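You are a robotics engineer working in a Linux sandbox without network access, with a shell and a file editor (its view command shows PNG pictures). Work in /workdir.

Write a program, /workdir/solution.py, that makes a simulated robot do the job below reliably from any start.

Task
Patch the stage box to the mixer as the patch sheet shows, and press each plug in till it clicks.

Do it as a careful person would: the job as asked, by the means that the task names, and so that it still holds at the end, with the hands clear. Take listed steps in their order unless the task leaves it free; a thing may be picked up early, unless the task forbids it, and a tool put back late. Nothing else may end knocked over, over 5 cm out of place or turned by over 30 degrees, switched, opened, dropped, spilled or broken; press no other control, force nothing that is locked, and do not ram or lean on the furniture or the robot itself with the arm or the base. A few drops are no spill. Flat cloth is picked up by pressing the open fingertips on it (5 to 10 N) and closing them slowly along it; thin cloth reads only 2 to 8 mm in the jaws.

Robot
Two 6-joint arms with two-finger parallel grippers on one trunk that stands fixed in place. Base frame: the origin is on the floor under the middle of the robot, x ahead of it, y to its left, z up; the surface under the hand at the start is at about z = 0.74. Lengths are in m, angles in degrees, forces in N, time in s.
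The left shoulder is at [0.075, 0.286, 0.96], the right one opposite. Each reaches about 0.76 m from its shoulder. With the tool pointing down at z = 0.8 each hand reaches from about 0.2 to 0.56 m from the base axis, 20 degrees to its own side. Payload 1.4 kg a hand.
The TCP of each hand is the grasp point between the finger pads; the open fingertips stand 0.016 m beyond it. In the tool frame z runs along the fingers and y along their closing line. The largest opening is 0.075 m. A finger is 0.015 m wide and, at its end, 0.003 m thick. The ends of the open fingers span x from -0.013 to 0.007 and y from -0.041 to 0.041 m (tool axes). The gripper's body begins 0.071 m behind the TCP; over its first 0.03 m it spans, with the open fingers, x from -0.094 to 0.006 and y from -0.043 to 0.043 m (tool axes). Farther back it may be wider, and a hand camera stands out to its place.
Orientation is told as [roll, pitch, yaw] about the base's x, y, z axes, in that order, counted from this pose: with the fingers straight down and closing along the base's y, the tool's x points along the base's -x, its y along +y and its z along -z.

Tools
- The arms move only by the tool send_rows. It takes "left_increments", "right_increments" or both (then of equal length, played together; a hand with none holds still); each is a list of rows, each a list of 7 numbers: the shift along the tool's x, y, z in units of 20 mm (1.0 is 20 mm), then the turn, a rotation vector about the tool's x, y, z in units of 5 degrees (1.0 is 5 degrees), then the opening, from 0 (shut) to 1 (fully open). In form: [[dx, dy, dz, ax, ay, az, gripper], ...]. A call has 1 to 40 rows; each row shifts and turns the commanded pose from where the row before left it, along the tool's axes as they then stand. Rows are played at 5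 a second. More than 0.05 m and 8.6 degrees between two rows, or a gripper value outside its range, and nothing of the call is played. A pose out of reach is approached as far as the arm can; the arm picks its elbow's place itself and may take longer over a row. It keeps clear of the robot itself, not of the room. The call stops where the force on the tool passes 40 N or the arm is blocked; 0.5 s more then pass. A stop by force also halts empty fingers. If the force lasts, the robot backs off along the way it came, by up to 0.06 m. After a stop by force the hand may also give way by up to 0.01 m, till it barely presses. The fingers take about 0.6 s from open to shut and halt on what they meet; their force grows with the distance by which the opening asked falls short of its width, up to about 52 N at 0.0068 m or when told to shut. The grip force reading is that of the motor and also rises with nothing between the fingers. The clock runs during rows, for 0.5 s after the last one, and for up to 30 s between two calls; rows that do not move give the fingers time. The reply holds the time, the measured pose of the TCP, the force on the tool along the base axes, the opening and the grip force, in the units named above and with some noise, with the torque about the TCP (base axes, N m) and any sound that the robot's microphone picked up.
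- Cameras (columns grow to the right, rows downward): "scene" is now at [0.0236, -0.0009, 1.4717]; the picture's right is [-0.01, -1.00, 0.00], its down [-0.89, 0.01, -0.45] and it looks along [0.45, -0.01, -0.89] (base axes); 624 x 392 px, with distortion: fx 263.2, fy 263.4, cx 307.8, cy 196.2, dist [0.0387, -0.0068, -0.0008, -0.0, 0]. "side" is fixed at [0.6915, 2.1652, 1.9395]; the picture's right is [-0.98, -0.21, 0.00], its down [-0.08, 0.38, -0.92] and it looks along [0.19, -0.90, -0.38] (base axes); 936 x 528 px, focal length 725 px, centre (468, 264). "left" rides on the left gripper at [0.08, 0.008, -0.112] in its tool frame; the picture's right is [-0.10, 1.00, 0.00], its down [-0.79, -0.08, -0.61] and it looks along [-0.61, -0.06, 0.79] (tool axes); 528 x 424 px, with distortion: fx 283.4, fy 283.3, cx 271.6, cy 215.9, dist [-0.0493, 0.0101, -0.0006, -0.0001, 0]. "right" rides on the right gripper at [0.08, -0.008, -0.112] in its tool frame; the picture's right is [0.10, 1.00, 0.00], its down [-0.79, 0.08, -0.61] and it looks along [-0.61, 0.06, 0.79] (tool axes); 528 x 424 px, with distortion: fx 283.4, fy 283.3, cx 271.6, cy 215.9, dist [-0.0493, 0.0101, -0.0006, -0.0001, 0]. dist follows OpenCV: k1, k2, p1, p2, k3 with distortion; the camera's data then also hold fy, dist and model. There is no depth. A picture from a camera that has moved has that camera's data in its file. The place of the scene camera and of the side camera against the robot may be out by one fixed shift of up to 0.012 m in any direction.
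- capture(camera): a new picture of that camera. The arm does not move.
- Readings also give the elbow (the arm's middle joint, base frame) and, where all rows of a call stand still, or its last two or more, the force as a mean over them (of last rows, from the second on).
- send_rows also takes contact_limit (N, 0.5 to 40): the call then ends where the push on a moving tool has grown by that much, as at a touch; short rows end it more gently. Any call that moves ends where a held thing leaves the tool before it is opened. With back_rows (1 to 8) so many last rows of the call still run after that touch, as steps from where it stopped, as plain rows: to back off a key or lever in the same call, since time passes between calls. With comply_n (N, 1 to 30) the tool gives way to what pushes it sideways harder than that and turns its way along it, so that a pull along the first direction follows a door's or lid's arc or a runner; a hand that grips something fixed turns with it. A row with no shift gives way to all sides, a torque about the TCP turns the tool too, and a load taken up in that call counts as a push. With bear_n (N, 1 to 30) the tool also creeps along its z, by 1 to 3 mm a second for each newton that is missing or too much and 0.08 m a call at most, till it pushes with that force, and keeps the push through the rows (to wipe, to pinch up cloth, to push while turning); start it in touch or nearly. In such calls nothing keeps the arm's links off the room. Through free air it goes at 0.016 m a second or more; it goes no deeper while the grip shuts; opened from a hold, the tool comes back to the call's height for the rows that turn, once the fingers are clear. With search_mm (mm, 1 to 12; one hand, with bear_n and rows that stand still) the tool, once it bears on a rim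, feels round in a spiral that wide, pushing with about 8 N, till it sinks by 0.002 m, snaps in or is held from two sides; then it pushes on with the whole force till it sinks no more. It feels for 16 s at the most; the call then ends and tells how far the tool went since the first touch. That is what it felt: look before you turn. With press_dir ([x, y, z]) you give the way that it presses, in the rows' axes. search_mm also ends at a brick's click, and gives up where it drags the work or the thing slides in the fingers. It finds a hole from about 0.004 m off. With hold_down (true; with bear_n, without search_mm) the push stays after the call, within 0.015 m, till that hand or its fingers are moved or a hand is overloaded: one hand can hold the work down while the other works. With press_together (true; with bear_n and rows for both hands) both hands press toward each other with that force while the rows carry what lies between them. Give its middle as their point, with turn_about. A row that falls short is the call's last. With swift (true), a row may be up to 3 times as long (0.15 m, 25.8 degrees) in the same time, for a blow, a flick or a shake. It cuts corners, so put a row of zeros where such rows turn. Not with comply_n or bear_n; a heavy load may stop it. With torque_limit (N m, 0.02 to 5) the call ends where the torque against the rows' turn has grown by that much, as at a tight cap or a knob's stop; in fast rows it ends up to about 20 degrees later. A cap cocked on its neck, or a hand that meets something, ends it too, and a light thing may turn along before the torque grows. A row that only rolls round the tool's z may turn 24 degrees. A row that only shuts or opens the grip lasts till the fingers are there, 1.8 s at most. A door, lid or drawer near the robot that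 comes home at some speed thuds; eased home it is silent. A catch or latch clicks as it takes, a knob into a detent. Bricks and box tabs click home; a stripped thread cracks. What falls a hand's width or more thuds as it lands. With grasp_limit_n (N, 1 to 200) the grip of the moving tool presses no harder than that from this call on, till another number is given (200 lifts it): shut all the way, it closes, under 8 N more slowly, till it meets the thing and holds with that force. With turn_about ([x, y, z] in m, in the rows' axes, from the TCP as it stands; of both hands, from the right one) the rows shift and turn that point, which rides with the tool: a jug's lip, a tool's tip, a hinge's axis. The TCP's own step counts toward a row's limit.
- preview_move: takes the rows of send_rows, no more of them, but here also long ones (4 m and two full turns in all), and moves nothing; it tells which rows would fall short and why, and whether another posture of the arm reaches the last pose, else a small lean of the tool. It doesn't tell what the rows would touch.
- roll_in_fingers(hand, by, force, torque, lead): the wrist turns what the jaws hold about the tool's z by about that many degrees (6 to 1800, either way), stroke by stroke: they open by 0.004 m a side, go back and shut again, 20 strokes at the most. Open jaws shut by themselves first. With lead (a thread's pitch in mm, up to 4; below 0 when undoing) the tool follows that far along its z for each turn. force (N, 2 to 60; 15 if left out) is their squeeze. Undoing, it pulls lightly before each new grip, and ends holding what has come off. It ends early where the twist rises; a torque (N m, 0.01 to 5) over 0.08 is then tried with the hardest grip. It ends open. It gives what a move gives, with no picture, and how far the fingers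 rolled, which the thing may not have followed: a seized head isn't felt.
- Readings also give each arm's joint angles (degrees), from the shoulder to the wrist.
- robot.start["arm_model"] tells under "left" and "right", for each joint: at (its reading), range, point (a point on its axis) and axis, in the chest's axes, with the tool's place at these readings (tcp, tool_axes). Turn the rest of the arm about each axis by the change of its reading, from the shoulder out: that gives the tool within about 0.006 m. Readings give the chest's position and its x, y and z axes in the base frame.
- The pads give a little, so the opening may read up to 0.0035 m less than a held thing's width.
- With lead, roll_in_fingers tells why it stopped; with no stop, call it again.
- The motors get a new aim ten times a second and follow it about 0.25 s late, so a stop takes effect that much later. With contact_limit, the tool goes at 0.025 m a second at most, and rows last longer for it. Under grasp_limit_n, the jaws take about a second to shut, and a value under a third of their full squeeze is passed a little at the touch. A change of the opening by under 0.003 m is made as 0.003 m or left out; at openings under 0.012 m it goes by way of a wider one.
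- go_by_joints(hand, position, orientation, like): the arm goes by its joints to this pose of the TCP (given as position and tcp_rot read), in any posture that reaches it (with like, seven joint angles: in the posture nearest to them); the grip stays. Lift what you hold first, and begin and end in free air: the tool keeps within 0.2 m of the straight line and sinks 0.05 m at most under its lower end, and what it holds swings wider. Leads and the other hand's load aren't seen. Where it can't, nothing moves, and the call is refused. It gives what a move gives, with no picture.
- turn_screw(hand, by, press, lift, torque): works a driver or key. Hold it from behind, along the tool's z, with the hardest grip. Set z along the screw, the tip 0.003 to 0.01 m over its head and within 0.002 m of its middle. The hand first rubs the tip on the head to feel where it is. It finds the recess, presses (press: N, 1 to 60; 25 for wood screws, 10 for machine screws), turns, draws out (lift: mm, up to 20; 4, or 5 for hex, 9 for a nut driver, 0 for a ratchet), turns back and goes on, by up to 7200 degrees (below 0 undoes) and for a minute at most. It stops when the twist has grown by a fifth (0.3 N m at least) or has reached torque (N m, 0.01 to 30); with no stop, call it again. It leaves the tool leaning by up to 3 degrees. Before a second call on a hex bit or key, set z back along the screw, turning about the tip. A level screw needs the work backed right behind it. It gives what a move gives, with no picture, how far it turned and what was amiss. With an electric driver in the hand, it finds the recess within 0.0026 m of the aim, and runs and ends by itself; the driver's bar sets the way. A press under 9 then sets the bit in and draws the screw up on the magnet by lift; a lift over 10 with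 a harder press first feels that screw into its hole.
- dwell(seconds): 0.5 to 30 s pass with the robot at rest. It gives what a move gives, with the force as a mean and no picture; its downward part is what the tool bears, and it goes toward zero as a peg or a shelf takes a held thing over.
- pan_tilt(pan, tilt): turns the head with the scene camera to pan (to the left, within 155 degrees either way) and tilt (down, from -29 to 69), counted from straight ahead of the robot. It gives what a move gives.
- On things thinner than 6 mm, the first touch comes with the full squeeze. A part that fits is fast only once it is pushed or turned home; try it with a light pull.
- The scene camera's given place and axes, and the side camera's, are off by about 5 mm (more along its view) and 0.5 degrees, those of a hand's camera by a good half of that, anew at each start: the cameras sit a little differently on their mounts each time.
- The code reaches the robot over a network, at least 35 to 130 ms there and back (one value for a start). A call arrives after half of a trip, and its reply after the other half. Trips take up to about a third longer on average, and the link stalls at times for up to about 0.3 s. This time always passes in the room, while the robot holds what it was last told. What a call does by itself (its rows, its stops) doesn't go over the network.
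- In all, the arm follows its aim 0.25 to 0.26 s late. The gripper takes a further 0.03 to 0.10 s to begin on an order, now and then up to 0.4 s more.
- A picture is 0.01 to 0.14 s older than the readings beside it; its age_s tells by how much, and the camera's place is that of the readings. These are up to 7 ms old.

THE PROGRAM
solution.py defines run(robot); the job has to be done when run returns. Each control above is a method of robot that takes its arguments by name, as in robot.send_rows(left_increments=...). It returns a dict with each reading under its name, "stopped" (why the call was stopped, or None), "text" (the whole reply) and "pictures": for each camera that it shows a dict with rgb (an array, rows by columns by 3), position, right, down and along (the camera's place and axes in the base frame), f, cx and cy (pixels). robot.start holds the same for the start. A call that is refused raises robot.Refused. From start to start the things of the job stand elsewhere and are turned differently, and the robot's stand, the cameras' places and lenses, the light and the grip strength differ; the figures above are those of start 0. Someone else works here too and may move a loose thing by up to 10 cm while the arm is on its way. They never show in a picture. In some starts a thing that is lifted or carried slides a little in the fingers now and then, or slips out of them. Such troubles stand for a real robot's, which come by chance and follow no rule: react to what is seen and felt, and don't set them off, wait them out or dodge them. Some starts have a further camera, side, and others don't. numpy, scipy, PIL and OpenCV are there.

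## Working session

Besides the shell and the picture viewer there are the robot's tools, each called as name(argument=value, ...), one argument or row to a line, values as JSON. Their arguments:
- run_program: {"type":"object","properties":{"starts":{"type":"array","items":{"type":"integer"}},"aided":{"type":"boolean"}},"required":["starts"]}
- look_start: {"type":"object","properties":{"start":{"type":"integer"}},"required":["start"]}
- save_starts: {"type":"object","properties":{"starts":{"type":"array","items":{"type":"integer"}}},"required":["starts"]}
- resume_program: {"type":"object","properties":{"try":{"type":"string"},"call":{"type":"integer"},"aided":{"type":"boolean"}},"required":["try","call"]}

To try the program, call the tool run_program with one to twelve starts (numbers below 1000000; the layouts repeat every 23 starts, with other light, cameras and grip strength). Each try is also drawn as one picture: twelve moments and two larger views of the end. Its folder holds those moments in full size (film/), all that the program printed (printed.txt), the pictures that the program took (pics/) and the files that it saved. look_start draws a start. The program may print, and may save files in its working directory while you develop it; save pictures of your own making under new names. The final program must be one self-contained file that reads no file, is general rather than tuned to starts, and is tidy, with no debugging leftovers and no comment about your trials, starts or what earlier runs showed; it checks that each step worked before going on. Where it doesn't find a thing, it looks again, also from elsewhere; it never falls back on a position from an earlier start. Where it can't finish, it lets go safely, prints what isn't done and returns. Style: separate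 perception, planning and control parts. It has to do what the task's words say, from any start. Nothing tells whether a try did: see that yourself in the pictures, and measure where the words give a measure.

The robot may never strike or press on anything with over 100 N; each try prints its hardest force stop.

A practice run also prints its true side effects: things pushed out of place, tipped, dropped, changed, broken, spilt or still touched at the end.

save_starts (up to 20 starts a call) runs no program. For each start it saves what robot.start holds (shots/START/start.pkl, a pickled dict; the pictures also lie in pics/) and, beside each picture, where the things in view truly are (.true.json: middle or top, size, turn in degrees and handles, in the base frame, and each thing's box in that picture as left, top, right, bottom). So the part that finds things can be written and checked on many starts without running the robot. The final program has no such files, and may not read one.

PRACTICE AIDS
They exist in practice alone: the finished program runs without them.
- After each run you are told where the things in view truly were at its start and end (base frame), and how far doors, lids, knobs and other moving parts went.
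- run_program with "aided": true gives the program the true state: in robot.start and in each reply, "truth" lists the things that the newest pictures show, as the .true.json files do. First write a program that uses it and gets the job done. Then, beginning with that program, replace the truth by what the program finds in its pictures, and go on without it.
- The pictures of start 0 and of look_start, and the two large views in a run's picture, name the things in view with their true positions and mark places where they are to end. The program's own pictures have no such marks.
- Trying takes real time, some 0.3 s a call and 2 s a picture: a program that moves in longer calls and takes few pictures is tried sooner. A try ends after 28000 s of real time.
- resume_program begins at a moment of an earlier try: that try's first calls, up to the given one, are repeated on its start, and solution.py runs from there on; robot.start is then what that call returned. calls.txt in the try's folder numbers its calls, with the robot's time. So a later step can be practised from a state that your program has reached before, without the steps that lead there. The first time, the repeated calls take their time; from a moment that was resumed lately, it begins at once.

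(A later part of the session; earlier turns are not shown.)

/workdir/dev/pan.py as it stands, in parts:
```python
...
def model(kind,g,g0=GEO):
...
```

View /workdir/v/a.png

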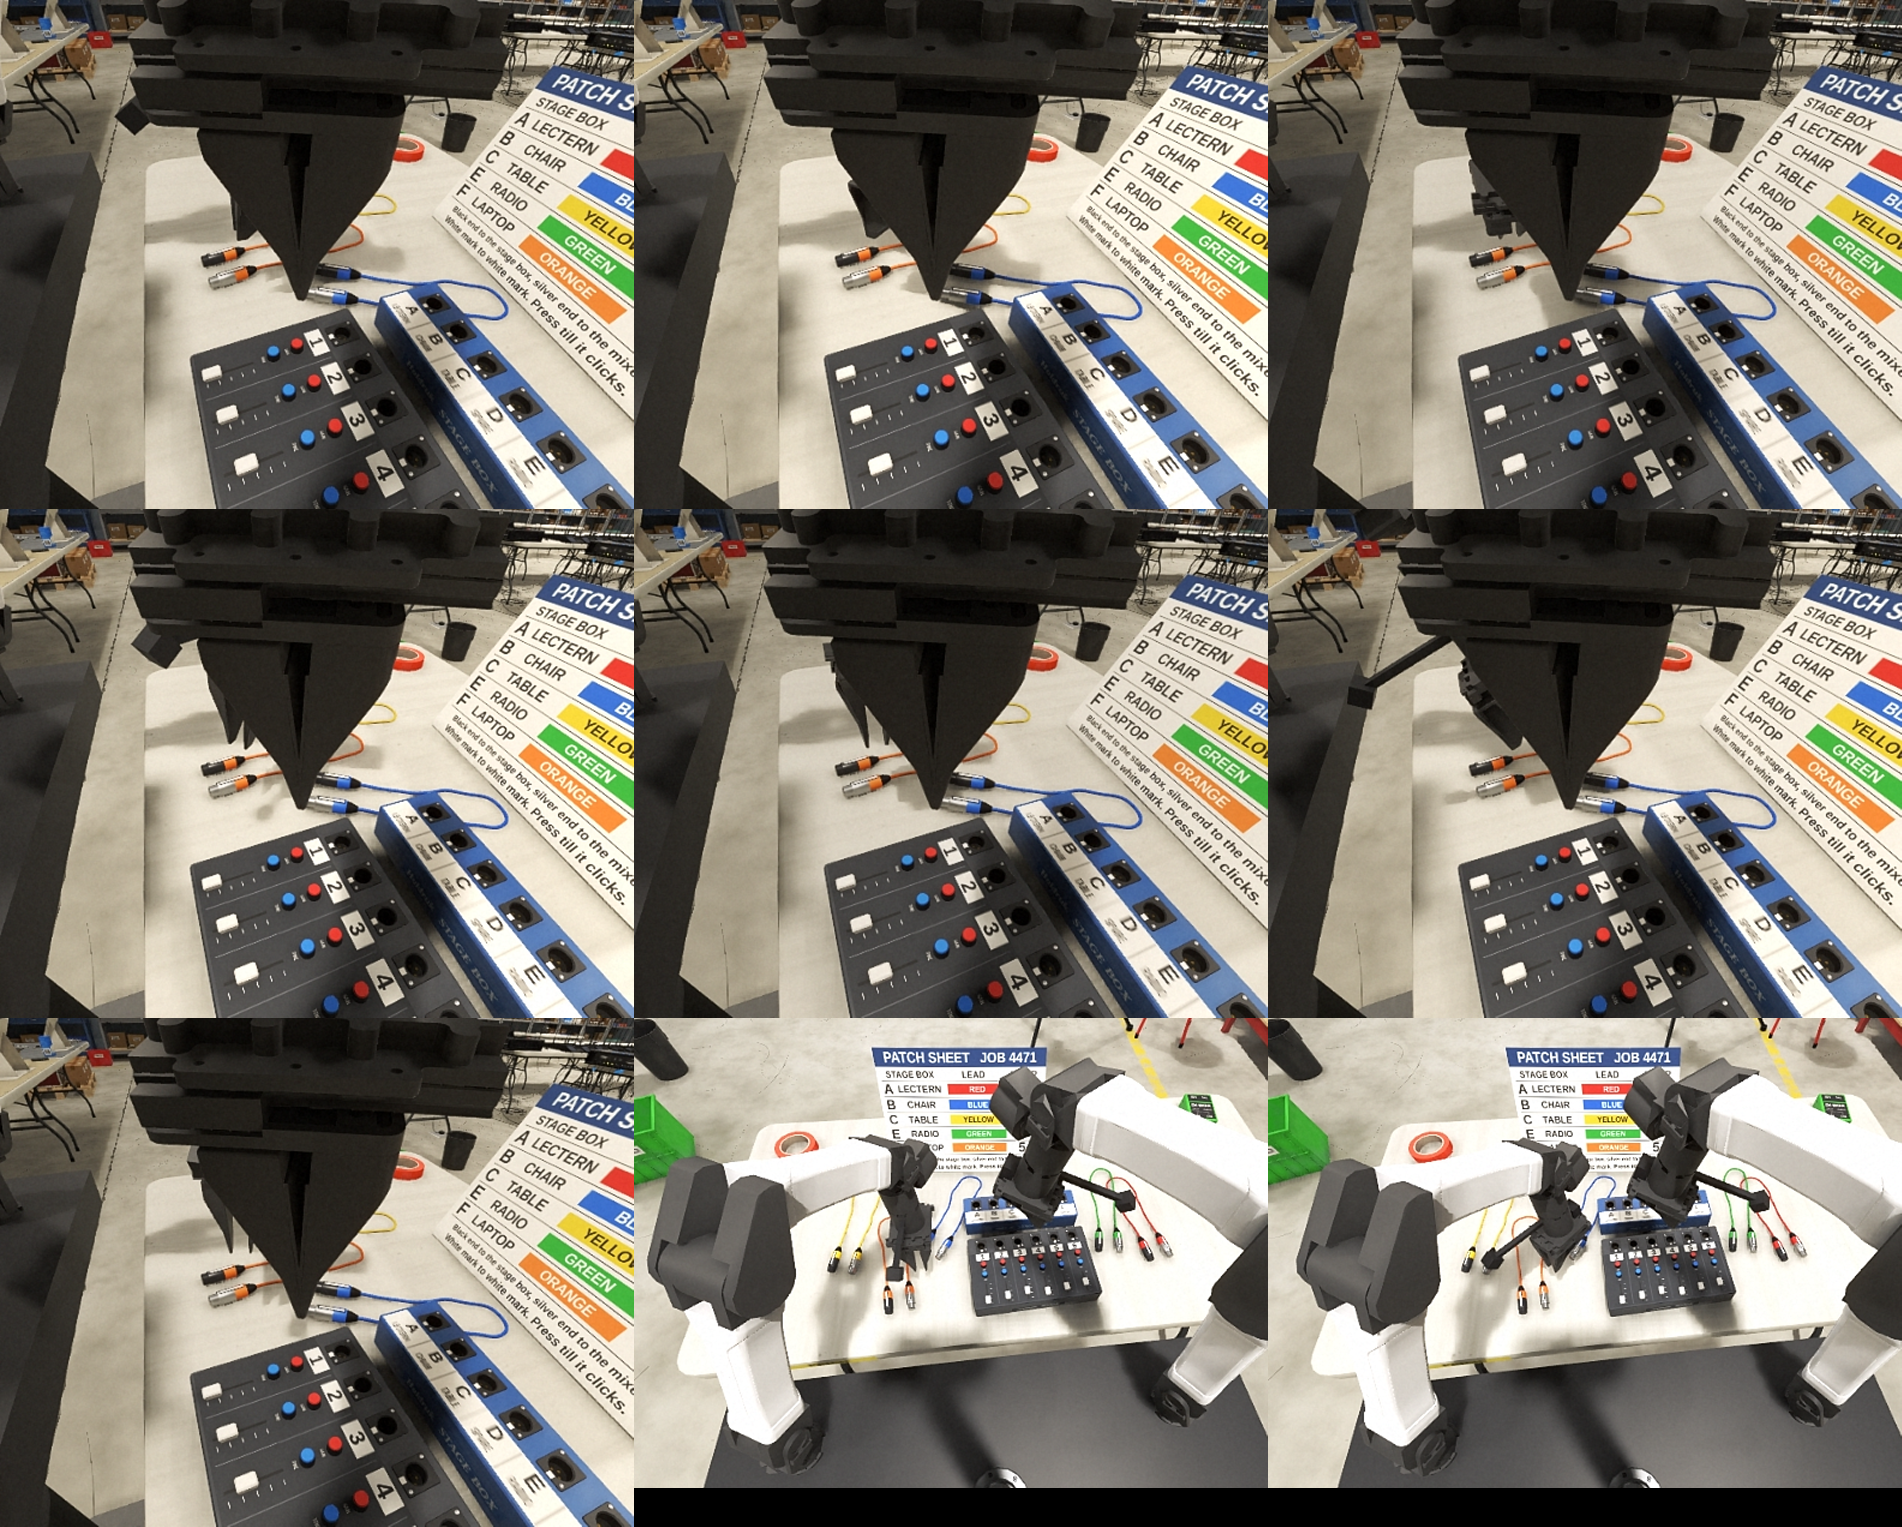

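View /workdir/v/b.png

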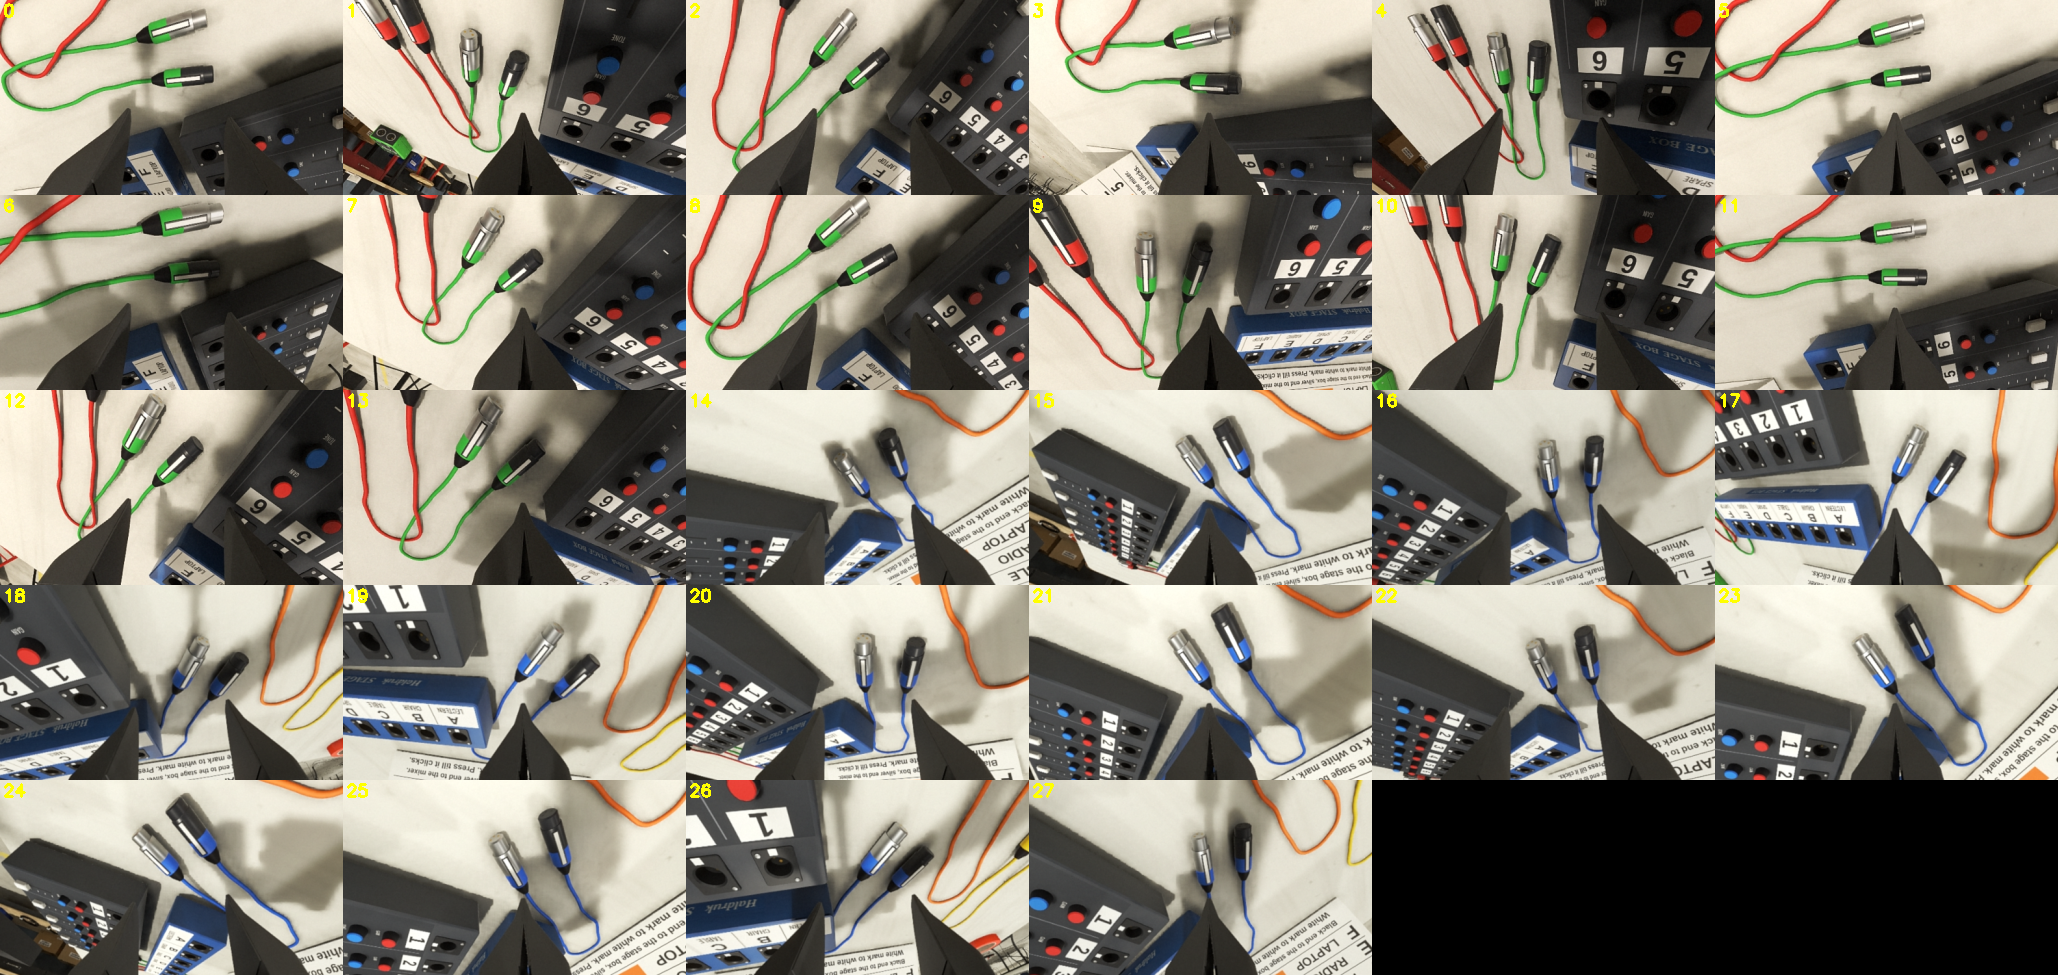

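```bash
mkdir -p /workdir/src; cd /workdir/src; cat > 00_head.py <<'E'
"""Patches the stage box to the mixer as the patch sheet shows.

The arms calibrate themselves on the two panels and the sheet is read. Each plug is then picked off the table,
passed from hand to hand until one hand holds its rear end the right way round, lined up over its socket by that
hand's camera and pressed home. Lengths are in metres and angles in radians, unless a name says otherwise.
"""
import cv2
import numpy as np
from scipy.spatial.transform import Rotation

HANDS = ("left", "right")
OTHER = {"left": "right", "right": "left"}
SIDE = {"left": 1, "right": -1}
MM = 0.001
DEG = np.pi / 180
X, Y, Z = np.eye(3)


class Trouble(Exception):
    """A step did not work out."""


E
cat > 10_geometry.py <<'E'
# ======================================================================================================================
# Geometry and kinematics
# ======================================================================================================================

def unit(v):
    return v / np.maximum(np.linalg.norm(v, axis=-1, keepdims=True), 1e-12)


def turn(vector):
    """Rotation matrices of rotation vectors."""
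    vector = np.asarray(vector, float)
    return Rotation.from_rotvec(vector.reshape(-1, 3)).as_matrix().reshape(vector.shape[:-1] + (3, 3))


def turn_about(axis, angle):
    return turn(np.asarray(angle, float)[..., None] * axis)


def frame(rotation=np.eye(3), position=(0, 0, 0)):
    """Poses as 4 x 4 matrices."""
    rotation, position = np.asarray(rotation, float), np.asarray(position, float)
    pose = np.zeros(np.broadcast_shapes(rotation.shape[:-2], position.shape[:-1]) + (4, 4))
    pose[..., :3, :3], pose[..., :3, 3], pose[..., 3, 3] = rotation, position, 1
    return pose


def shift(x=0.0, y=0.0, z=0.0):
    return frame(position=(x, y, z))


def inverse(pose):
    back = np.swapaxes(pose[..., :3, :3], -1, -2)
    return frame(back, -(back @ pose[..., :3, 3:])[..., 0])


def apply(pose, points):
    """Points (n x 3) or one point, carried by a pose or by each of many poses."""
    points = np.asarray(points, float)
    if points.ndim == 1:
        return pose[..., :3, :3] @ points + pose[..., :3, 3]
    return points @ np.swapaxes(pose[..., :3, :3], -1, -2) + pose[..., None, :3, 3]


def step_pose(step):
    """The pose of a shift and a rotation vector."""
    step = np.asarray(step, float)
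    return frame(turn(step[..., 3:6]), step[..., :3])


def step_between(a, b):
    """Shift and rotation vector that lead from pose a to pose b, in a's axes."""
    d = inverse(a) @ b
    vector = Rotation.from_matrix(d[..., :3, :3].reshape(-1, 3, 3)).as_rotvec()
    return np.concatenate([d[..., :3, 3], vector.reshape(d.shape[:-2] + (3,))], -1)


def separation(a, b):
    """Distance and angle between poses."""
    step = step_between(a, b)
    return np.linalg.norm(step[..., :3], axis=-1), np.linalg.norm(step[..., 3:], axis=-1)


def straight_path(a, b, count):
    """Poses evenly spaced from a (left out) to b."""
    share = np.arange(1, count + 1)[:, None] / count
    step = step_between(a, b)
    return a @ step_pose(share * step)


def tool_rotation(roll=0.0, pitch=0.0, yaw=0.0):
    """The tool's axes for an orientation as the robot tells it, in degrees."""
    return Rotation.from_euler("xyz", [roll, pitch, yaw], degrees=True).as_matrix() @ np.diag([-1.0, 1, -1])


JOINT_LOW = np.array([-148, -88, 2, -88, 2, -118]) * DEG
JOINT_HIGH = np.array([173, 118, 175, 88, 178, 118]) * DEG
SHOULDER_OUT, UPPER_ARM, FOREARM, ELBOW_RISE, WRIST_LINK = 0.02, 0.264, 0.245, 0.06, 0.074
TCP_FROM_WRIST = np.array([0.044, 0, 0.166])


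def arm_base(hand):
    return np.array([0.06, 0.3 * SIDE[hand], 0.96])


def arm_links(hand, joints):
    """Tool pose and the points shoulder, elbow, forearm's root, forearm's end and wrist, for joint angles (... x 6)."""
    side = SIDE[hand]
    q = np.moveaxis(np.asarray(joints, float), -1, 0)
    swing = turn_about(Z, -side * q[0])
    upper = swing @ turn_about(Y, q[1])
    fore = upper @ turn_about(Y, q[2] - np.pi / 2)
    link = fore @ turn_about(Y, q[3])
    rotation = link @ turn_about(Z, side * (q[4] - np.pi / 2)) @ turn_about(X, -side * q[5]) @ turn(Y * np.pi / 2)
    shoulder = arm_base(hand) + SHOULDER_OUT * swing[..., 0]
    elbow = shoulder + UPPER_ARM * upper[..., 2]
    root = elbow + ELBOW_RISE * fore[..., 2]
    end = root + FOREARM * fore[..., 0]
    wrist = end + WRIST_LINK * link[..., 0]
    return frame(rotation, wrist + rotation @ TCP_FROM_WRIST), np.stack([shoulder, elbow, root, end, wrist], -2)


def forward(hand, joints):
    return arm_links(hand, joints)[0]


def solve_joints(hand, pose):
    """Joint angles for tool poses, and the margin (as an angle) to the nearest joint limit or to the stretched arm."""
    side = SIDE[hand]
    wrist = pose[..., :3, 3] - pose[..., :3, :3] @ TCP_FROM_WRIST - arm_base(hand)
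    swing = np.arctan2(wrist[..., 1], wrist[..., 0])
    cos, sin = np.cos(swing)[..., None], np.sin(swing)[..., None]
    out = cos * pose[..., 0, :3] + sin * pose[..., 1, :3]
    across = cos * pose[..., 1, :3] - sin * pose[..., 0, :3]
    up = pose[..., 2, :3]
    dip = np.arctan2(-up[..., 2], out[..., 2])
    dip = np.where(dip < -2, dip + 2 * np.pi, dip)
    normal = np.sin(dip)[..., None] * out + np.cos(dip)[..., None] * up
    roll = np.arctan2(normal[..., 1], -normal[..., 0])
    reach = np.hypot(wrist[..., 0], wrist[..., 1]) - WRIST_LINK * np.cos(dip) - SHOULDER_OUT
    rise = wrist[..., 2] + WRIST_LINK * np.sin(dip)
    fore, span = np.hypot(FOREARM, ELBOW_RISE), np.maximum(np.hypot(reach, rise), 1e-6)
    inner = np.arccos(np.clip((UPPER_ARM ** 2 + fore ** 2 - span ** 2) / (2 * UPPER_ARM * fore), -1, 1))
    lift = np.arccos(np.clip((UPPER_ARM ** 2 + span ** 2 - fore ** 2) / (2 * UPPER_ARM * span), -1, 1))
    shoulder = np.pi / 2 - np.arctan2(rise, reach) - lift
    elbow = np.pi - inner + np.arctan2(ELBOW_RISE, FOREARM)
    joints = np.stack([-side * swing, shoulder, elbow, dip - shoulder - elbow + np.pi / 2,
                       np.pi / 2 + side * np.arcsin(np.clip(across[..., 2], -1, 1)), -side * roll], -1)
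    margin = np.minimum(joints - JOINT_LOW, JOINT_HIGH - joints).min(-1)
    return joints, np.minimum(margin, (UPPER_ARM + fore - span) * (0.5 * DEG / MM))


E
cat > 20_picture.py <<'E'
# ======================================================================================================================
# Perception: pictures and edge fitting
# ======================================================================================================================

GRAY = np.ones(3) / 3


class Picture:
    """One camera picture. `given` is the camera's pose as read, `pose` the best known one."""

    def __init__(self, data, hand=None):
        self.hand = hand
        self.rgb = np.asarray(data["rgb"])[..., :3]
        self.height, self.width = self.rgb.shape[:2]
        self.focal = np.array([data["f"], data.get("fy", data["f"])], float)
        self.centre = np.array([data["cx"], data["cy"]], float)
        self.distortion = np.array(data.get("dist", np.zeros(5)), float)
        u, _, v = np.linalg.svd(np.c_[data["right"], data["down"], data["along"]])
        self.given = self.pose = frame(u @ v, data["position"])
        light = (self.rgb.astype(np.float32) / 255) ** 2.2
        self.light = cv2.GaussianBlur(light / self._white(light), (0, 0), 0.6)
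        self._colours = None

    @staticmethod
    def _white(light):
        """The colour of white, from the pale pixels that are not burnt out."""
        pixels = light[::4, ::4].reshape(-1, 3)
        top = pixels.max(1)
        pale = pixels[(pixels.min(1) > 0.5 * top) & (top > 0.08) & (top < 0.93)]
        if len(pale) < 50:
            return np.ones(3, np.float32)
        cast = np.median(pale / pale.mean(1, keepdims=True), 0)
        return (cast * max(np.percentile(top, 90), 0.2)).astype(np.float32)

    def project(self, points):
        """Pixels of points of the base frame; far outside the picture for those not in front of the lens."""
        local = (points - self.pose[:3, 3]) @ self.pose[:3, :3]
        depth = np.maximum(local[..., 2], 1e-6)
        x, y = np.clip(local[..., 0] / depth, -2, 2), np.clip(local[..., 1] / depth, -2, 2)
        k1, k2, p1, p2, k3 = self.distortion
        r2 = x * x + y * y
        gain = 1 + r2 * (k1 + r2 * (k2 + r2 * k3))
        pixels = np.stack([x * gain + 2 * p1 * x * y + p2 * (r2 + 2 * x * x),
                           y * gain + p1 * (r2 + 2 * y * y) + 2 * p2 * x * y], -1) * self.focal + self.centre
        return np.where(((local[..., 2] > 0.01) & (r2 < 2.5))[..., None], pixels, -1000.0)

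    def rays(self, pixels):
        """Unit directions in the base frame through pixels (n x 2)."""
        matrix = np.array([[self.focal[0], 0, self.centre[0]], [0, self.focal[1], self.centre[1]], [0, 0, 1]])
        flat = cv2.undistortPoints(np.asarray(pixels, float).reshape(-1, 1, 2), matrix, self.distortion)[:, 0]
        return unit(np.c_[flat, np.ones(len(flat))]) @ self.pose[:3, :3].T

    def on_level(self, pixels, height):
        """Where the rays through pixels meet a level plane."""
        rays, eye = self.rays(pixels), self.pose[:3, 3]
        return eye + rays * ((height - eye[2]) / np.minimum(rays[:, 2], -1e-3))[:, None]

    def inside(self, pixels, margin=1):
        return ((pixels[..., 0] >= margin) & (pixels[..., 0] <= self.width - 1 - margin)
                & (pixels[..., 1] >= margin) & (pixels[..., 1] <= self.height - 1 - margin))

    def sample(self, pixels, image=None, method=cv2.INTER_LINEAR):
        image = self.light if image is None else image
        flat = pixels.reshape(-1, 2).astype(np.float32)
        width = min(len(flat), 4096)
        padded = np.resize(flat, (-(-len(flat) // width), width, 2))
        values = cv2.remap(image, padded, None, method).reshape((-1,) + image.shape[2:])
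        return values[:len(flat)].reshape(pixels.shape[:-1] + image.shape[2:])

    def flatten(self, pose, x_range, y_range, pitch, image=None):
        """The plane z = 0 of a pose as an image, x upward and y to the left, and the mask of what is in view."""
        x = np.arange(x_range[1], x_range[0], -pitch) - pitch / 2
        y = np.arange(y_range[1], y_range[0], -pitch) - pitch / 2
        pixels = self.project(pose[:3, 3] + x[:, None, None] * pose[:3, 0] + y[None, :, None] * pose[:3, 1])
        return self.sample(pixels, image), self.inside(pixels)


class Edges:
    """Points on the edges of a model: their tangent, the way to the brighter side, the colour mix in which that side
    is brighter, a weight, and whether either side may be the brighter one."""

    def __init__(self):
        self.parts = []

    def add(self, points, tangent, brighter, mix=GRAY, weight=1.0, either=False):
        points = np.atleast_2d(points)
        columns = [np.broadcast_to(np.asarray(c, float), points.shape) for c in (points, tangent, brighter, mix)]
        self.parts.append(np.hstack(columns + [np.broadcast_to([weight, either], (len(points), 2))]))

    def add_line(self, a, b, spacing, brighter, **more):
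        a, b = np.asarray(a, float), np.asarray(b, float)
        count = max(1, round(np.linalg.norm(b - a) / spacing))
        self.add(a + ((np.arange(count) + 0.5) / count)[:, None] * (b - a), unit(b - a), brighter, **more)

    def add_rectangle(self, middle, along, across, spacing, bright=True, **more):
        """A rectangle of half sides `along` and `across`, brighter or darker than its surroundings."""
        for out, side in ((along, across), (-along, across), (across, along), (-across, along)):
            short = side - 1.0 * MM * unit(side)
            self.add_line(middle + out - short, middle + out + short, spacing, unit(out) * (-1 if bright else 1), **more)

    def add_circle(self, middle, radius, count, bright=True, **more):
        out = ring(np.arange(count) * 2 * np.pi / count)
        self.add(middle + radius * out, np.cross(Z, out), -out if bright else out, **more)

    def table(self):
        return np.vstack(self.parts)


def ring(angles):
    return np.stack([np.cos(angles), np.sin(angles), np.zeros_like(angles)], -1)


def find_edges(picture, pose, edges, reach):
    """Looks for each model edge along its normal in the picture.

    Returns the normals, how far along them (in pixels) the edges were found, and weights (0: not found).
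    """
    points = apply(pose, edges[:, :3])
    pixels = picture.project(points)
    tangent = unit(picture.project(points + 1e-4 * edges[:, 3:6] @ pose[:3, :3].T) - pixels)
    normal = np.c_[tangent[:, 1], -tangent[:, 0]]
    brighter = picture.project(points + 1e-4 * edges[:, 6:9] @ pose[:3, :3].T) - pixels
    normal *= np.where((brighter * normal).sum(1) < 0, -1, 1)[:, None]
    offsets = np.arange(-reach - 1.5, reach + 1.51, 0.5)
    line = pixels[:, None] + offsets[:, None] * normal[:, None]
    light = sum(picture.sample(line + k * tangent[:, None], method=cv2.INTER_CUBIC) for k in (-0.7, 0.7)) / 2
    profile = (light * edges[:, None, 9:12]).sum(-1)
    slope, offsets = profile[:, 2:] - profile[:, :-2], offsets[1:-1]
    slope = np.where(edges[:, 13:14] > 0, np.abs(slope), slope)
    contrast = slope / np.sqrt(np.maximum(light.max(-1)[:, 1:-1], 0) + 0.02)
    peak = (slope[:, 1:-1] >= slope[:, :-2]) & (slope[:, 1:-1] > slope[:, 2:])
    merit = peak * np.minimum(contrast[:, 1:-1], 0.25) * np.exp(-(offsets[1:-1] / reach) ** 2)
    rows, best = np.arange(len(edges)), merit.argmax(1) + 1
    before, at, after = (slope[rows, best + k] for k in (-1, 0, 1))
    found = offsets[best] + 0.25 * (before - after) / np.minimum(before - 2 * at + after, -1e-9)
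    weight = np.clip((contrast[rows, best] - 0.02) / 0.08, 0, 1) * (merit.max(1) > 0)
    return normal, found, weight * edges[:, 12] * picture.inside(pixels, reach + 2)


class Fit:
    """A fitted pose, its information matrix (for a shift and a turn in its own axes), and the share of the model's
    edges in view that were found."""

    def __init__(self, pose, information, share, count):
        self.pose, self.information, self.share, self.count = pose, information, share, count

    def covariance(self):
        return np.linalg.inv(self.information + np.diag([1.0] * 3 + [0.1] * 3))


def fit_pose(pictures, model, pose, stiffness, reaches, prior=None):
    """Fits the pose of a model to its edges in pictures.

    `model(picture, pose)` gives the edges to look for. The pose is drawn toward `prior` (else toward where it starts)
    with the information matrix `stiffness`. Bright areas spread a little in a picture, which is fitted too.
    """
    prior = pose if prior is None else prior
    size = 6 + len(pictures)
    spread = np.full(len(pictures), 0.15)
    for reach in reaches:
        sights = []
        for picture in pictures:
            edges = model(picture, pose)
            normal, found, weight = find_edges(picture, pose, edges, reach)
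            pixels = picture.project(apply(pose, edges[:, :3]))
            sights.append((edges, normal, pixels + found[:, None] * normal, weight, picture.inside(pixels, 4)))
        for _ in range(3):
            data, pull, matched, expected = np.zeros((size, size)), np.zeros(size), 0.0, 1e-9
            for k, (picture, (edges, normal, target, weight, in_view)) in enumerate(zip(pictures, sights)):
                points = apply(pose, edges[:, :3])
                pixels = picture.project(points)
                signed = edges[:, 13] == 0
                error = ((pixels - target) * normal).sum(1) - spread[k] * signed
                slope = np.stack([((picture.project(points + 1e-5 * axis) - pixels) * normal).sum(1) / 1e-5
                                  for axis in pose[:3, :3].T], 1)
                jacobian = np.zeros((len(edges), size))
                jacobian[:, :3], jacobian[:, 3:6], jacobian[:, 6 + k] = slope, np.cross(edges[:, :3], slope), -1.0 * signed
                trust = weight / (1 + (error / (0.15 + 0.15 * reach)) ** 2) / 0.4 ** 2
                data += jacobian.T @ (jacobian * trust[:, None])
                pull += jacobian.T @ (error * trust)
                data[6 + k, 6 + k] += 0.2 ** -2
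                pull[6 + k] += (spread[k] - 0.15) * 0.2 ** -2
                matched += (edges[:, 12] * (weight > 0.2 * edges[:, 12]) * (np.abs(error) < 0.8)).sum()
                expected += edges[in_view, 12].sum()
            total = data.copy()
            total[:6, :6] += stiffness
            pull[:6] += stiffness @ step_between(prior, pose)
            step = -np.linalg.solve(total, pull)
            pose, spread = pose @ step_pose(step[:6]), spread + step[6:]
    information = data[:6, :6] - data[:6, 6:] @ np.linalg.solve(data[6:, 6:], data[6:, :6])
    return Fit(pose, information, matched / expected, matched)


def springs(shifts, turns, about=np.eye(4)):
    """Information matrix of a pose known to within these shifts and turns along the axes of `about`, a frame given in
    the pose's own frame."""
    back = about[:3, :3].T
    carry = np.zeros((6, 6))
    carry[:3, :3] = carry[3:, 3:] = back
    carry[:3, 3:] = back @ np.cross(np.eye(3), about[:3, 3]).T
    spreads = np.r_[np.broadcast_to(shifts, 3), np.broadcast_to(turns, 3)]
    return carry.T @ np.diag(spreads ** -2.0) @ carry


E
cat > 30_panels.py <<'E'
# ======================================================================================================================
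# Perception: the mixer and the stage box
# ======================================================================================================================
# A panel's frame lies in its top, in the middle of its row of sockets: z up, the white marks toward -x.

PANELS = ("mixer", "stage box")
SOCKET_NAMES = {"mixer": "123456", "stage box": "ABCDEF"}
SOCKET_Y = (2.5 - np.arange(6)) * 44 * MM
PANEL_HEIGHT, PANEL_HALF_WIDTH, FLANGE_HEIGHT = 48 * MM, 142 * MM, 0.9 * MM
PANEL_X = {"mixer": (-155 * MM, 25 * MM), "stage box": (-58 * MM, 25 * MM)}
NOMINAL_TABLE = 0.74


def panel_edges(name):
    edges = Edges()
    for y in SOCKET_Y:
        edges.add_rectangle(np.array([-12.85 * MM, y, 1.6 * MM]), 2.25 * MM * X, 2.5 * MM * Y, 1.5 * MM)
        if name == "mixer":
            edges.add_rectangle(np.array([-29.8 * MM, y, 0]), 8.5 * MM * X, 15 * MM * Y, 3 * MM)
            edges.add_circle(np.array([-51.8 * MM, y, 9.2 * MM]), 5.1 * MM, 10, mix=(1, -0.5, -0.5), weight=0.7)
            edges.add_circle(np.array([-76.8 * MM, y, 9.2 * MM]), 5.1 * MM, 10, mix=(-1, 0, 1), weight=0.7)
        else:
            for side in (-1, 1):
                corner = np.array([0, y + side * 13.6 * MM, FLANGE_HEIGHT])
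                edges.add_line(corner - 13 * MM * X, corner + 13 * MM * X, 4 * MM, side * Y, mix=(-2, 0, 2), weight=0.7)
    if name == "stage box":
        edges.add_rectangle(np.array([-36.8 * MM, 0, 0]), 17 * MM * X, 138 * MM * Y, 4 * MM, mix=(0.7, 0.3, 0))
        edges.add_line((25 * MM, -0.135, 0), (25 * MM, 0.135, 0), 8 * MM, X, mix=(1, 0, 0), weight=0.3)
    return edges.table()


PANEL_EDGES = {name: panel_edges(name) for name in PANELS}


def panel_sketch(name, pitch):
    """A rough drawing of the far part of a panel's top, from x = 22 mm toward the robot."""
    scale = 4
    sketch = np.zeros((scale * (112 if name == "mixer" else 80), scale * 284, 3), np.float32)
    sketch[:] = (0.27, 0.27, 0.29) if name == "mixer" else (0.2, 0.35, 0.65)

    def patch(x, y, length, width, colour):
        corners = [(round(scale * (142 - y + k * width / 2)), round(scale * (22 - x + k * length / 2))) for k in (-1, 1)]
        cv2.rectangle(sketch, *corners, colour, -1)

    if name == "stage box":
        patch(-37, 0, 34, 276, (0.9,) * 3)
    for y in SOCKET_Y / MM:
        patch(0, y, 31, 27, (0.2,) * 3)
        patch(0, y, 16, 16, (0.05,) * 3)
        patch(-13, y, 5, 5, (0.9,) * 3)
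        if name == "mixer":
            patch(-30, y, 17, 30, (0.9,) * 3)
            patch(-30, y, 11, 8, (0.55,) * 3)
        else:
            patch(-31, y, 13, 10, (0.6,) * 3)
            patch(-47, y, 7, 22, (0.7,) * 3)
    return cv2.resize(sketch, None, fx=MM / scale / pitch, fy=MM / scale / pitch, interpolation=cv2.INTER_AREA)


def panel_candidates(picture, name, height, count=4):
    """Poses at which a panel's sketch matches the picture best."""
    pitch, x_range, y_range = 2.5 * MM, (-0.3, 0.27), (-0.45, 0.45)

    def detail(image):
        both = np.dstack([image.min(2), image[..., 2] - image[..., 0]])
        return both - cv2.GaussianBlur(both, (0, 0), 5)

    sketch = detail(panel_sketch(name, pitch))
    tones = np.minimum(picture.light, 1) ** 0.45
    found = []
    for yaw in np.arange(-16, 17, 4) * DEG:
        for rise in (-0.012, 0, 0.012):
            plane = frame(turn(yaw * Z), (0.45, -0.05, height + rise))
            flat, seen = picture.flatten(plane, x_range, y_range, pitch, tones)
            seen = cv2.erode(seen.astype(np.uint8), np.ones((7, 7), np.uint8))
            match = cv2.matchTemplate(detail(flat) * seen[..., None], sketch, cv2.TM_CCORR)
            for _ in range(2):
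                _, value, _, (column, row) = cv2.minMaxLoc(match)
                cv2.circle(match, (column, row), 8, 0, -1)
                found.append((value, plane @ shift(x_range[1] - row * pitch - 22 * MM,
                                                   y_range[1] - column * pitch - PANEL_HALF_WIDTH)))
    best = []
    for _, pose in sorted(found, key=lambda item: -item[0]):
        if all(np.linalg.norm(pose[:2, 3] - other[:2, 3]) > 0.02 for other in best):
            best.append(pose)
    return best[:count]


def fit_panel(picture, name, pose, shift_spread, turn_spread, hidden=None):
    """Fits a panel near a pose that is known to within the given spreads; `hidden` masks what the own hand covers."""
    edges = PANEL_EDGES[name]
    pixels = picture.project(apply(pose, edges[:, :3]))
    visible = picture.inside(pixels, -10)
    if hidden is not None:
        visible &= picture.sample(pixels, hidden, cv2.INTER_NEAREST) == 0
    if visible.sum() < 30:
        return Fit(pose, np.zeros((6, 6)), 0.0, 0)
    edges = edges[visible]
    reaches = (9, 6, 4, 3, 2, 2) if shift_spread > 3 * MM else (5, 3, 2, 2)
    return fit_pose([picture], lambda *_: edges, pose, springs(shift_spread, turn_spread), reaches)


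E
cd ..; cat > build.py <<'E'
import glob,sys
parts=[open(f).read() for f in sorted(glob.glob('/workdir/src/*.py'))]
src=''.join(parts).rstrip()+'\n'
open('/workdir/lib.py','w').write(src)
extra=''.join('\n\n'+open(f).read() for f in sys.argv[1:] if f!='-')
if len(sys.argv)>1: open('/workdir/solution.py','w').write(src+extra)
E
python3 build.py; cat > t6.py <<'E'
from lib import *
import pickle,time
np.set_printoptions(precision=4,suppress=True,linewidth=200)
d=pickle.load(open('shots/0/start.pkl','rb'))
for h in HANDS:
    m=d['arm_model'][h];T=frame(np.array(m['tool_axes']).T,np.array(m['tcp'])+d['chest position'])
    q,mg=solve_joints(h,T);print(q/DEG,m['at'],separation(forward(h,q),T))
M={h:[] for h in HANDS}
for s in range(26):
  d=pickle.load(open(f'shots/{s}/start.pkl','rb'))
  for h in HANDS:
    T=frame(tool_rotation(*d[h+'_tcp_rot']),d[h+'_position']);M[h].append(step_between(T,Picture(d['pictures'][h]).given))
for h in HANDS: print(np.mean(M[h],0).round(5).tolist(),np.std(M[h],0))
for t,c,r in pickle.load(open('runs/006_start7/log.pkl','rb'))[:28:2]:
    p=Picture(r['pictures'][c]);o=''
    t0=time.time()
    for n in PANELS:
        f=max((fit_panel(p,n,T,0.02,0.07) for T in panel_candidates(p,n,0.788)),key=lambda f:f.count)
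        o+='%s %.2f %3d %s %s '%(n,f.share,f.count,f.pose[:3,3],np.sqrt(np.diag(f.covariance()))[[0,1,2,4]]*1000)
    print(o,'%.2f'%(time.time()-t0))
E
python3 t6.py
```

```text
[43.0049 14.6769 88.3885 76.554  89.5165 42.8677] [43.01, 14.66, 0.0, 88.36, 76.6, 89.52, 42.87] (np.float64(3.95596571926893e-06), np.float64(4.291822030926806e-05))
[26.6607  8.3915 96.095  75.0414 89.6344 26.8356] [26.68, 8.37, 0.0, 96.08, 75.08, 89.63, 26.85] (np.float64(6.721847310848266e-06), np.float64(3.0433831892385786e-05))
[0.08018, 0.00765, -0.11135, -0.49633, -0.54757, 1.60148] [0.0002 0.0001 0.0002 0.0011 0.0009 0.001 ]
[0.08079, -0.00806, -0.11138, -0.53319, -0.48375, 1.41534] [0.0002 0.0002 0.0002 0.001  0.0012 0.001 ]
mixer 0.84 228 [ 0.4468 -0.134   0.7934] [0.0473 0.1701 0.1374 1.5755] stage box 0.97 253 [ 0.5701 -0.1824  0.7855] [0.247  0.1255 0.1557 2.4198]  0.95
mixer 1.00 298 [ 0.4448 -0.183   0.7916] [0.104  0.1014 0.1684 1.9919] stage box 0.81 210 [ 0.5701 -0.1888  0.7857] [0.5129 0.1988 0.3662 3.765 ]  1.12
mixer 0.94 281 [ 0.4437 -0.1849  0.7876] [0.1287 0.0794 0.1199 1.6278] stage box 0.94 244 [ 0.5693 -0.1901  0.7819] [0.4888 0.1245 0.2292 2.7147]  1.21
mixer 1.00 279 [ 0.4466 -0.1802  0.7981] [0.0238 0.0511 0.1536 2.54  ] stage box 0.60 155 [ 0.5716 -0.1854  0.7952] [0.1205 0.0494 0.1462 3.2895]  1.20
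mixer 0.46 115 [ 0.4475 -0.0442  0.7965] [0.0585 0.2108 0.2184 3.6062] stage box 0.95 182 [ 0.5649 -0.1808  0.7911] [0.1612 0.0559 0.1495 2.3469]  1.10
mixer 0.95 215 [ 0.4478 -0.1741  0.7926] [0.055  0.0335 0.069  1.7414] stage box 0.98 254 [ 0.5734 -0.1795  0.7899] [0.2195 0.0592 0.0995 1.8379]  1.10
mixer 0.58 113 [ 0.4511 -0.0427  0.7983] [0.0552 0.2682 0.2636 4.363 ] stage box 0.87 199 [ 0.568  -0.1797  0.7938] [0.1145 0.0452 0.1034 2.3988]  1.14
mixer 0.95 283 [ 0.4479 -0.1797  0.7948] [0.079  0.0418 0.0824 1.3942] stage box 1.00 260 [ 0.5733 -0.1759  0.7926] [0.2809 0.0719 0.138  2.2291]  1.17
mixer 0.98 203 [ 0.446  -0.18    0.7953] [0.07   0.0503 0.1014 1.8366] stage box 1.00 260 [ 0.5709 -0.1763  0.7931] [0.1941 0.0593 0.1076 1.9101]  1.20
mixer 1.00 283 [ 0.4469 -0.1775  0.796 ] [0.0791 0.0982 0.1354 1.6575] stage box 0.79 205 [ 0.5721 -0.1734  0.7933] [0.3733 0.1252 0.2278 2.9479]  1.16
mixer 1.00 268 [ 0.4456 -0.1765  0.7953] [0.0757 0.1587 0.1723 1.7748] stage box 1.00 247 [ 0.5704 -0.1725  0.7917] [0.4649 0.2859 0.3248 2.8833]  1.12
mixer 1.00 299 [ 0.4439 -0.1784  0.7952] [0.1168 0.1087 0.1605 1.8515] stage box 0.95 246 [ 0.5689 -0.1745  0.7923] [0.4409 0.1433 0.2792 2.9783]  1.12
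mixer 1.00 299 [ 0.4455 -0.1794  0.7955] [0.0922 0.0861 0.128  1.6121] stage box 0.87 226 [ 0.5708 -0.1753  0.7929] [0.4518 0.1211 0.2771 3.0611]  1.14
mixer 1.00 300 [ 0.4458 -0.1775  0.7965] [0.1193 0.1287 0.2049 2.1736] stage box 0.71 184 [ 0.5706 -0.173   0.7933] [0.5315 0.2094 0.3942 3.9862]  1.16
```

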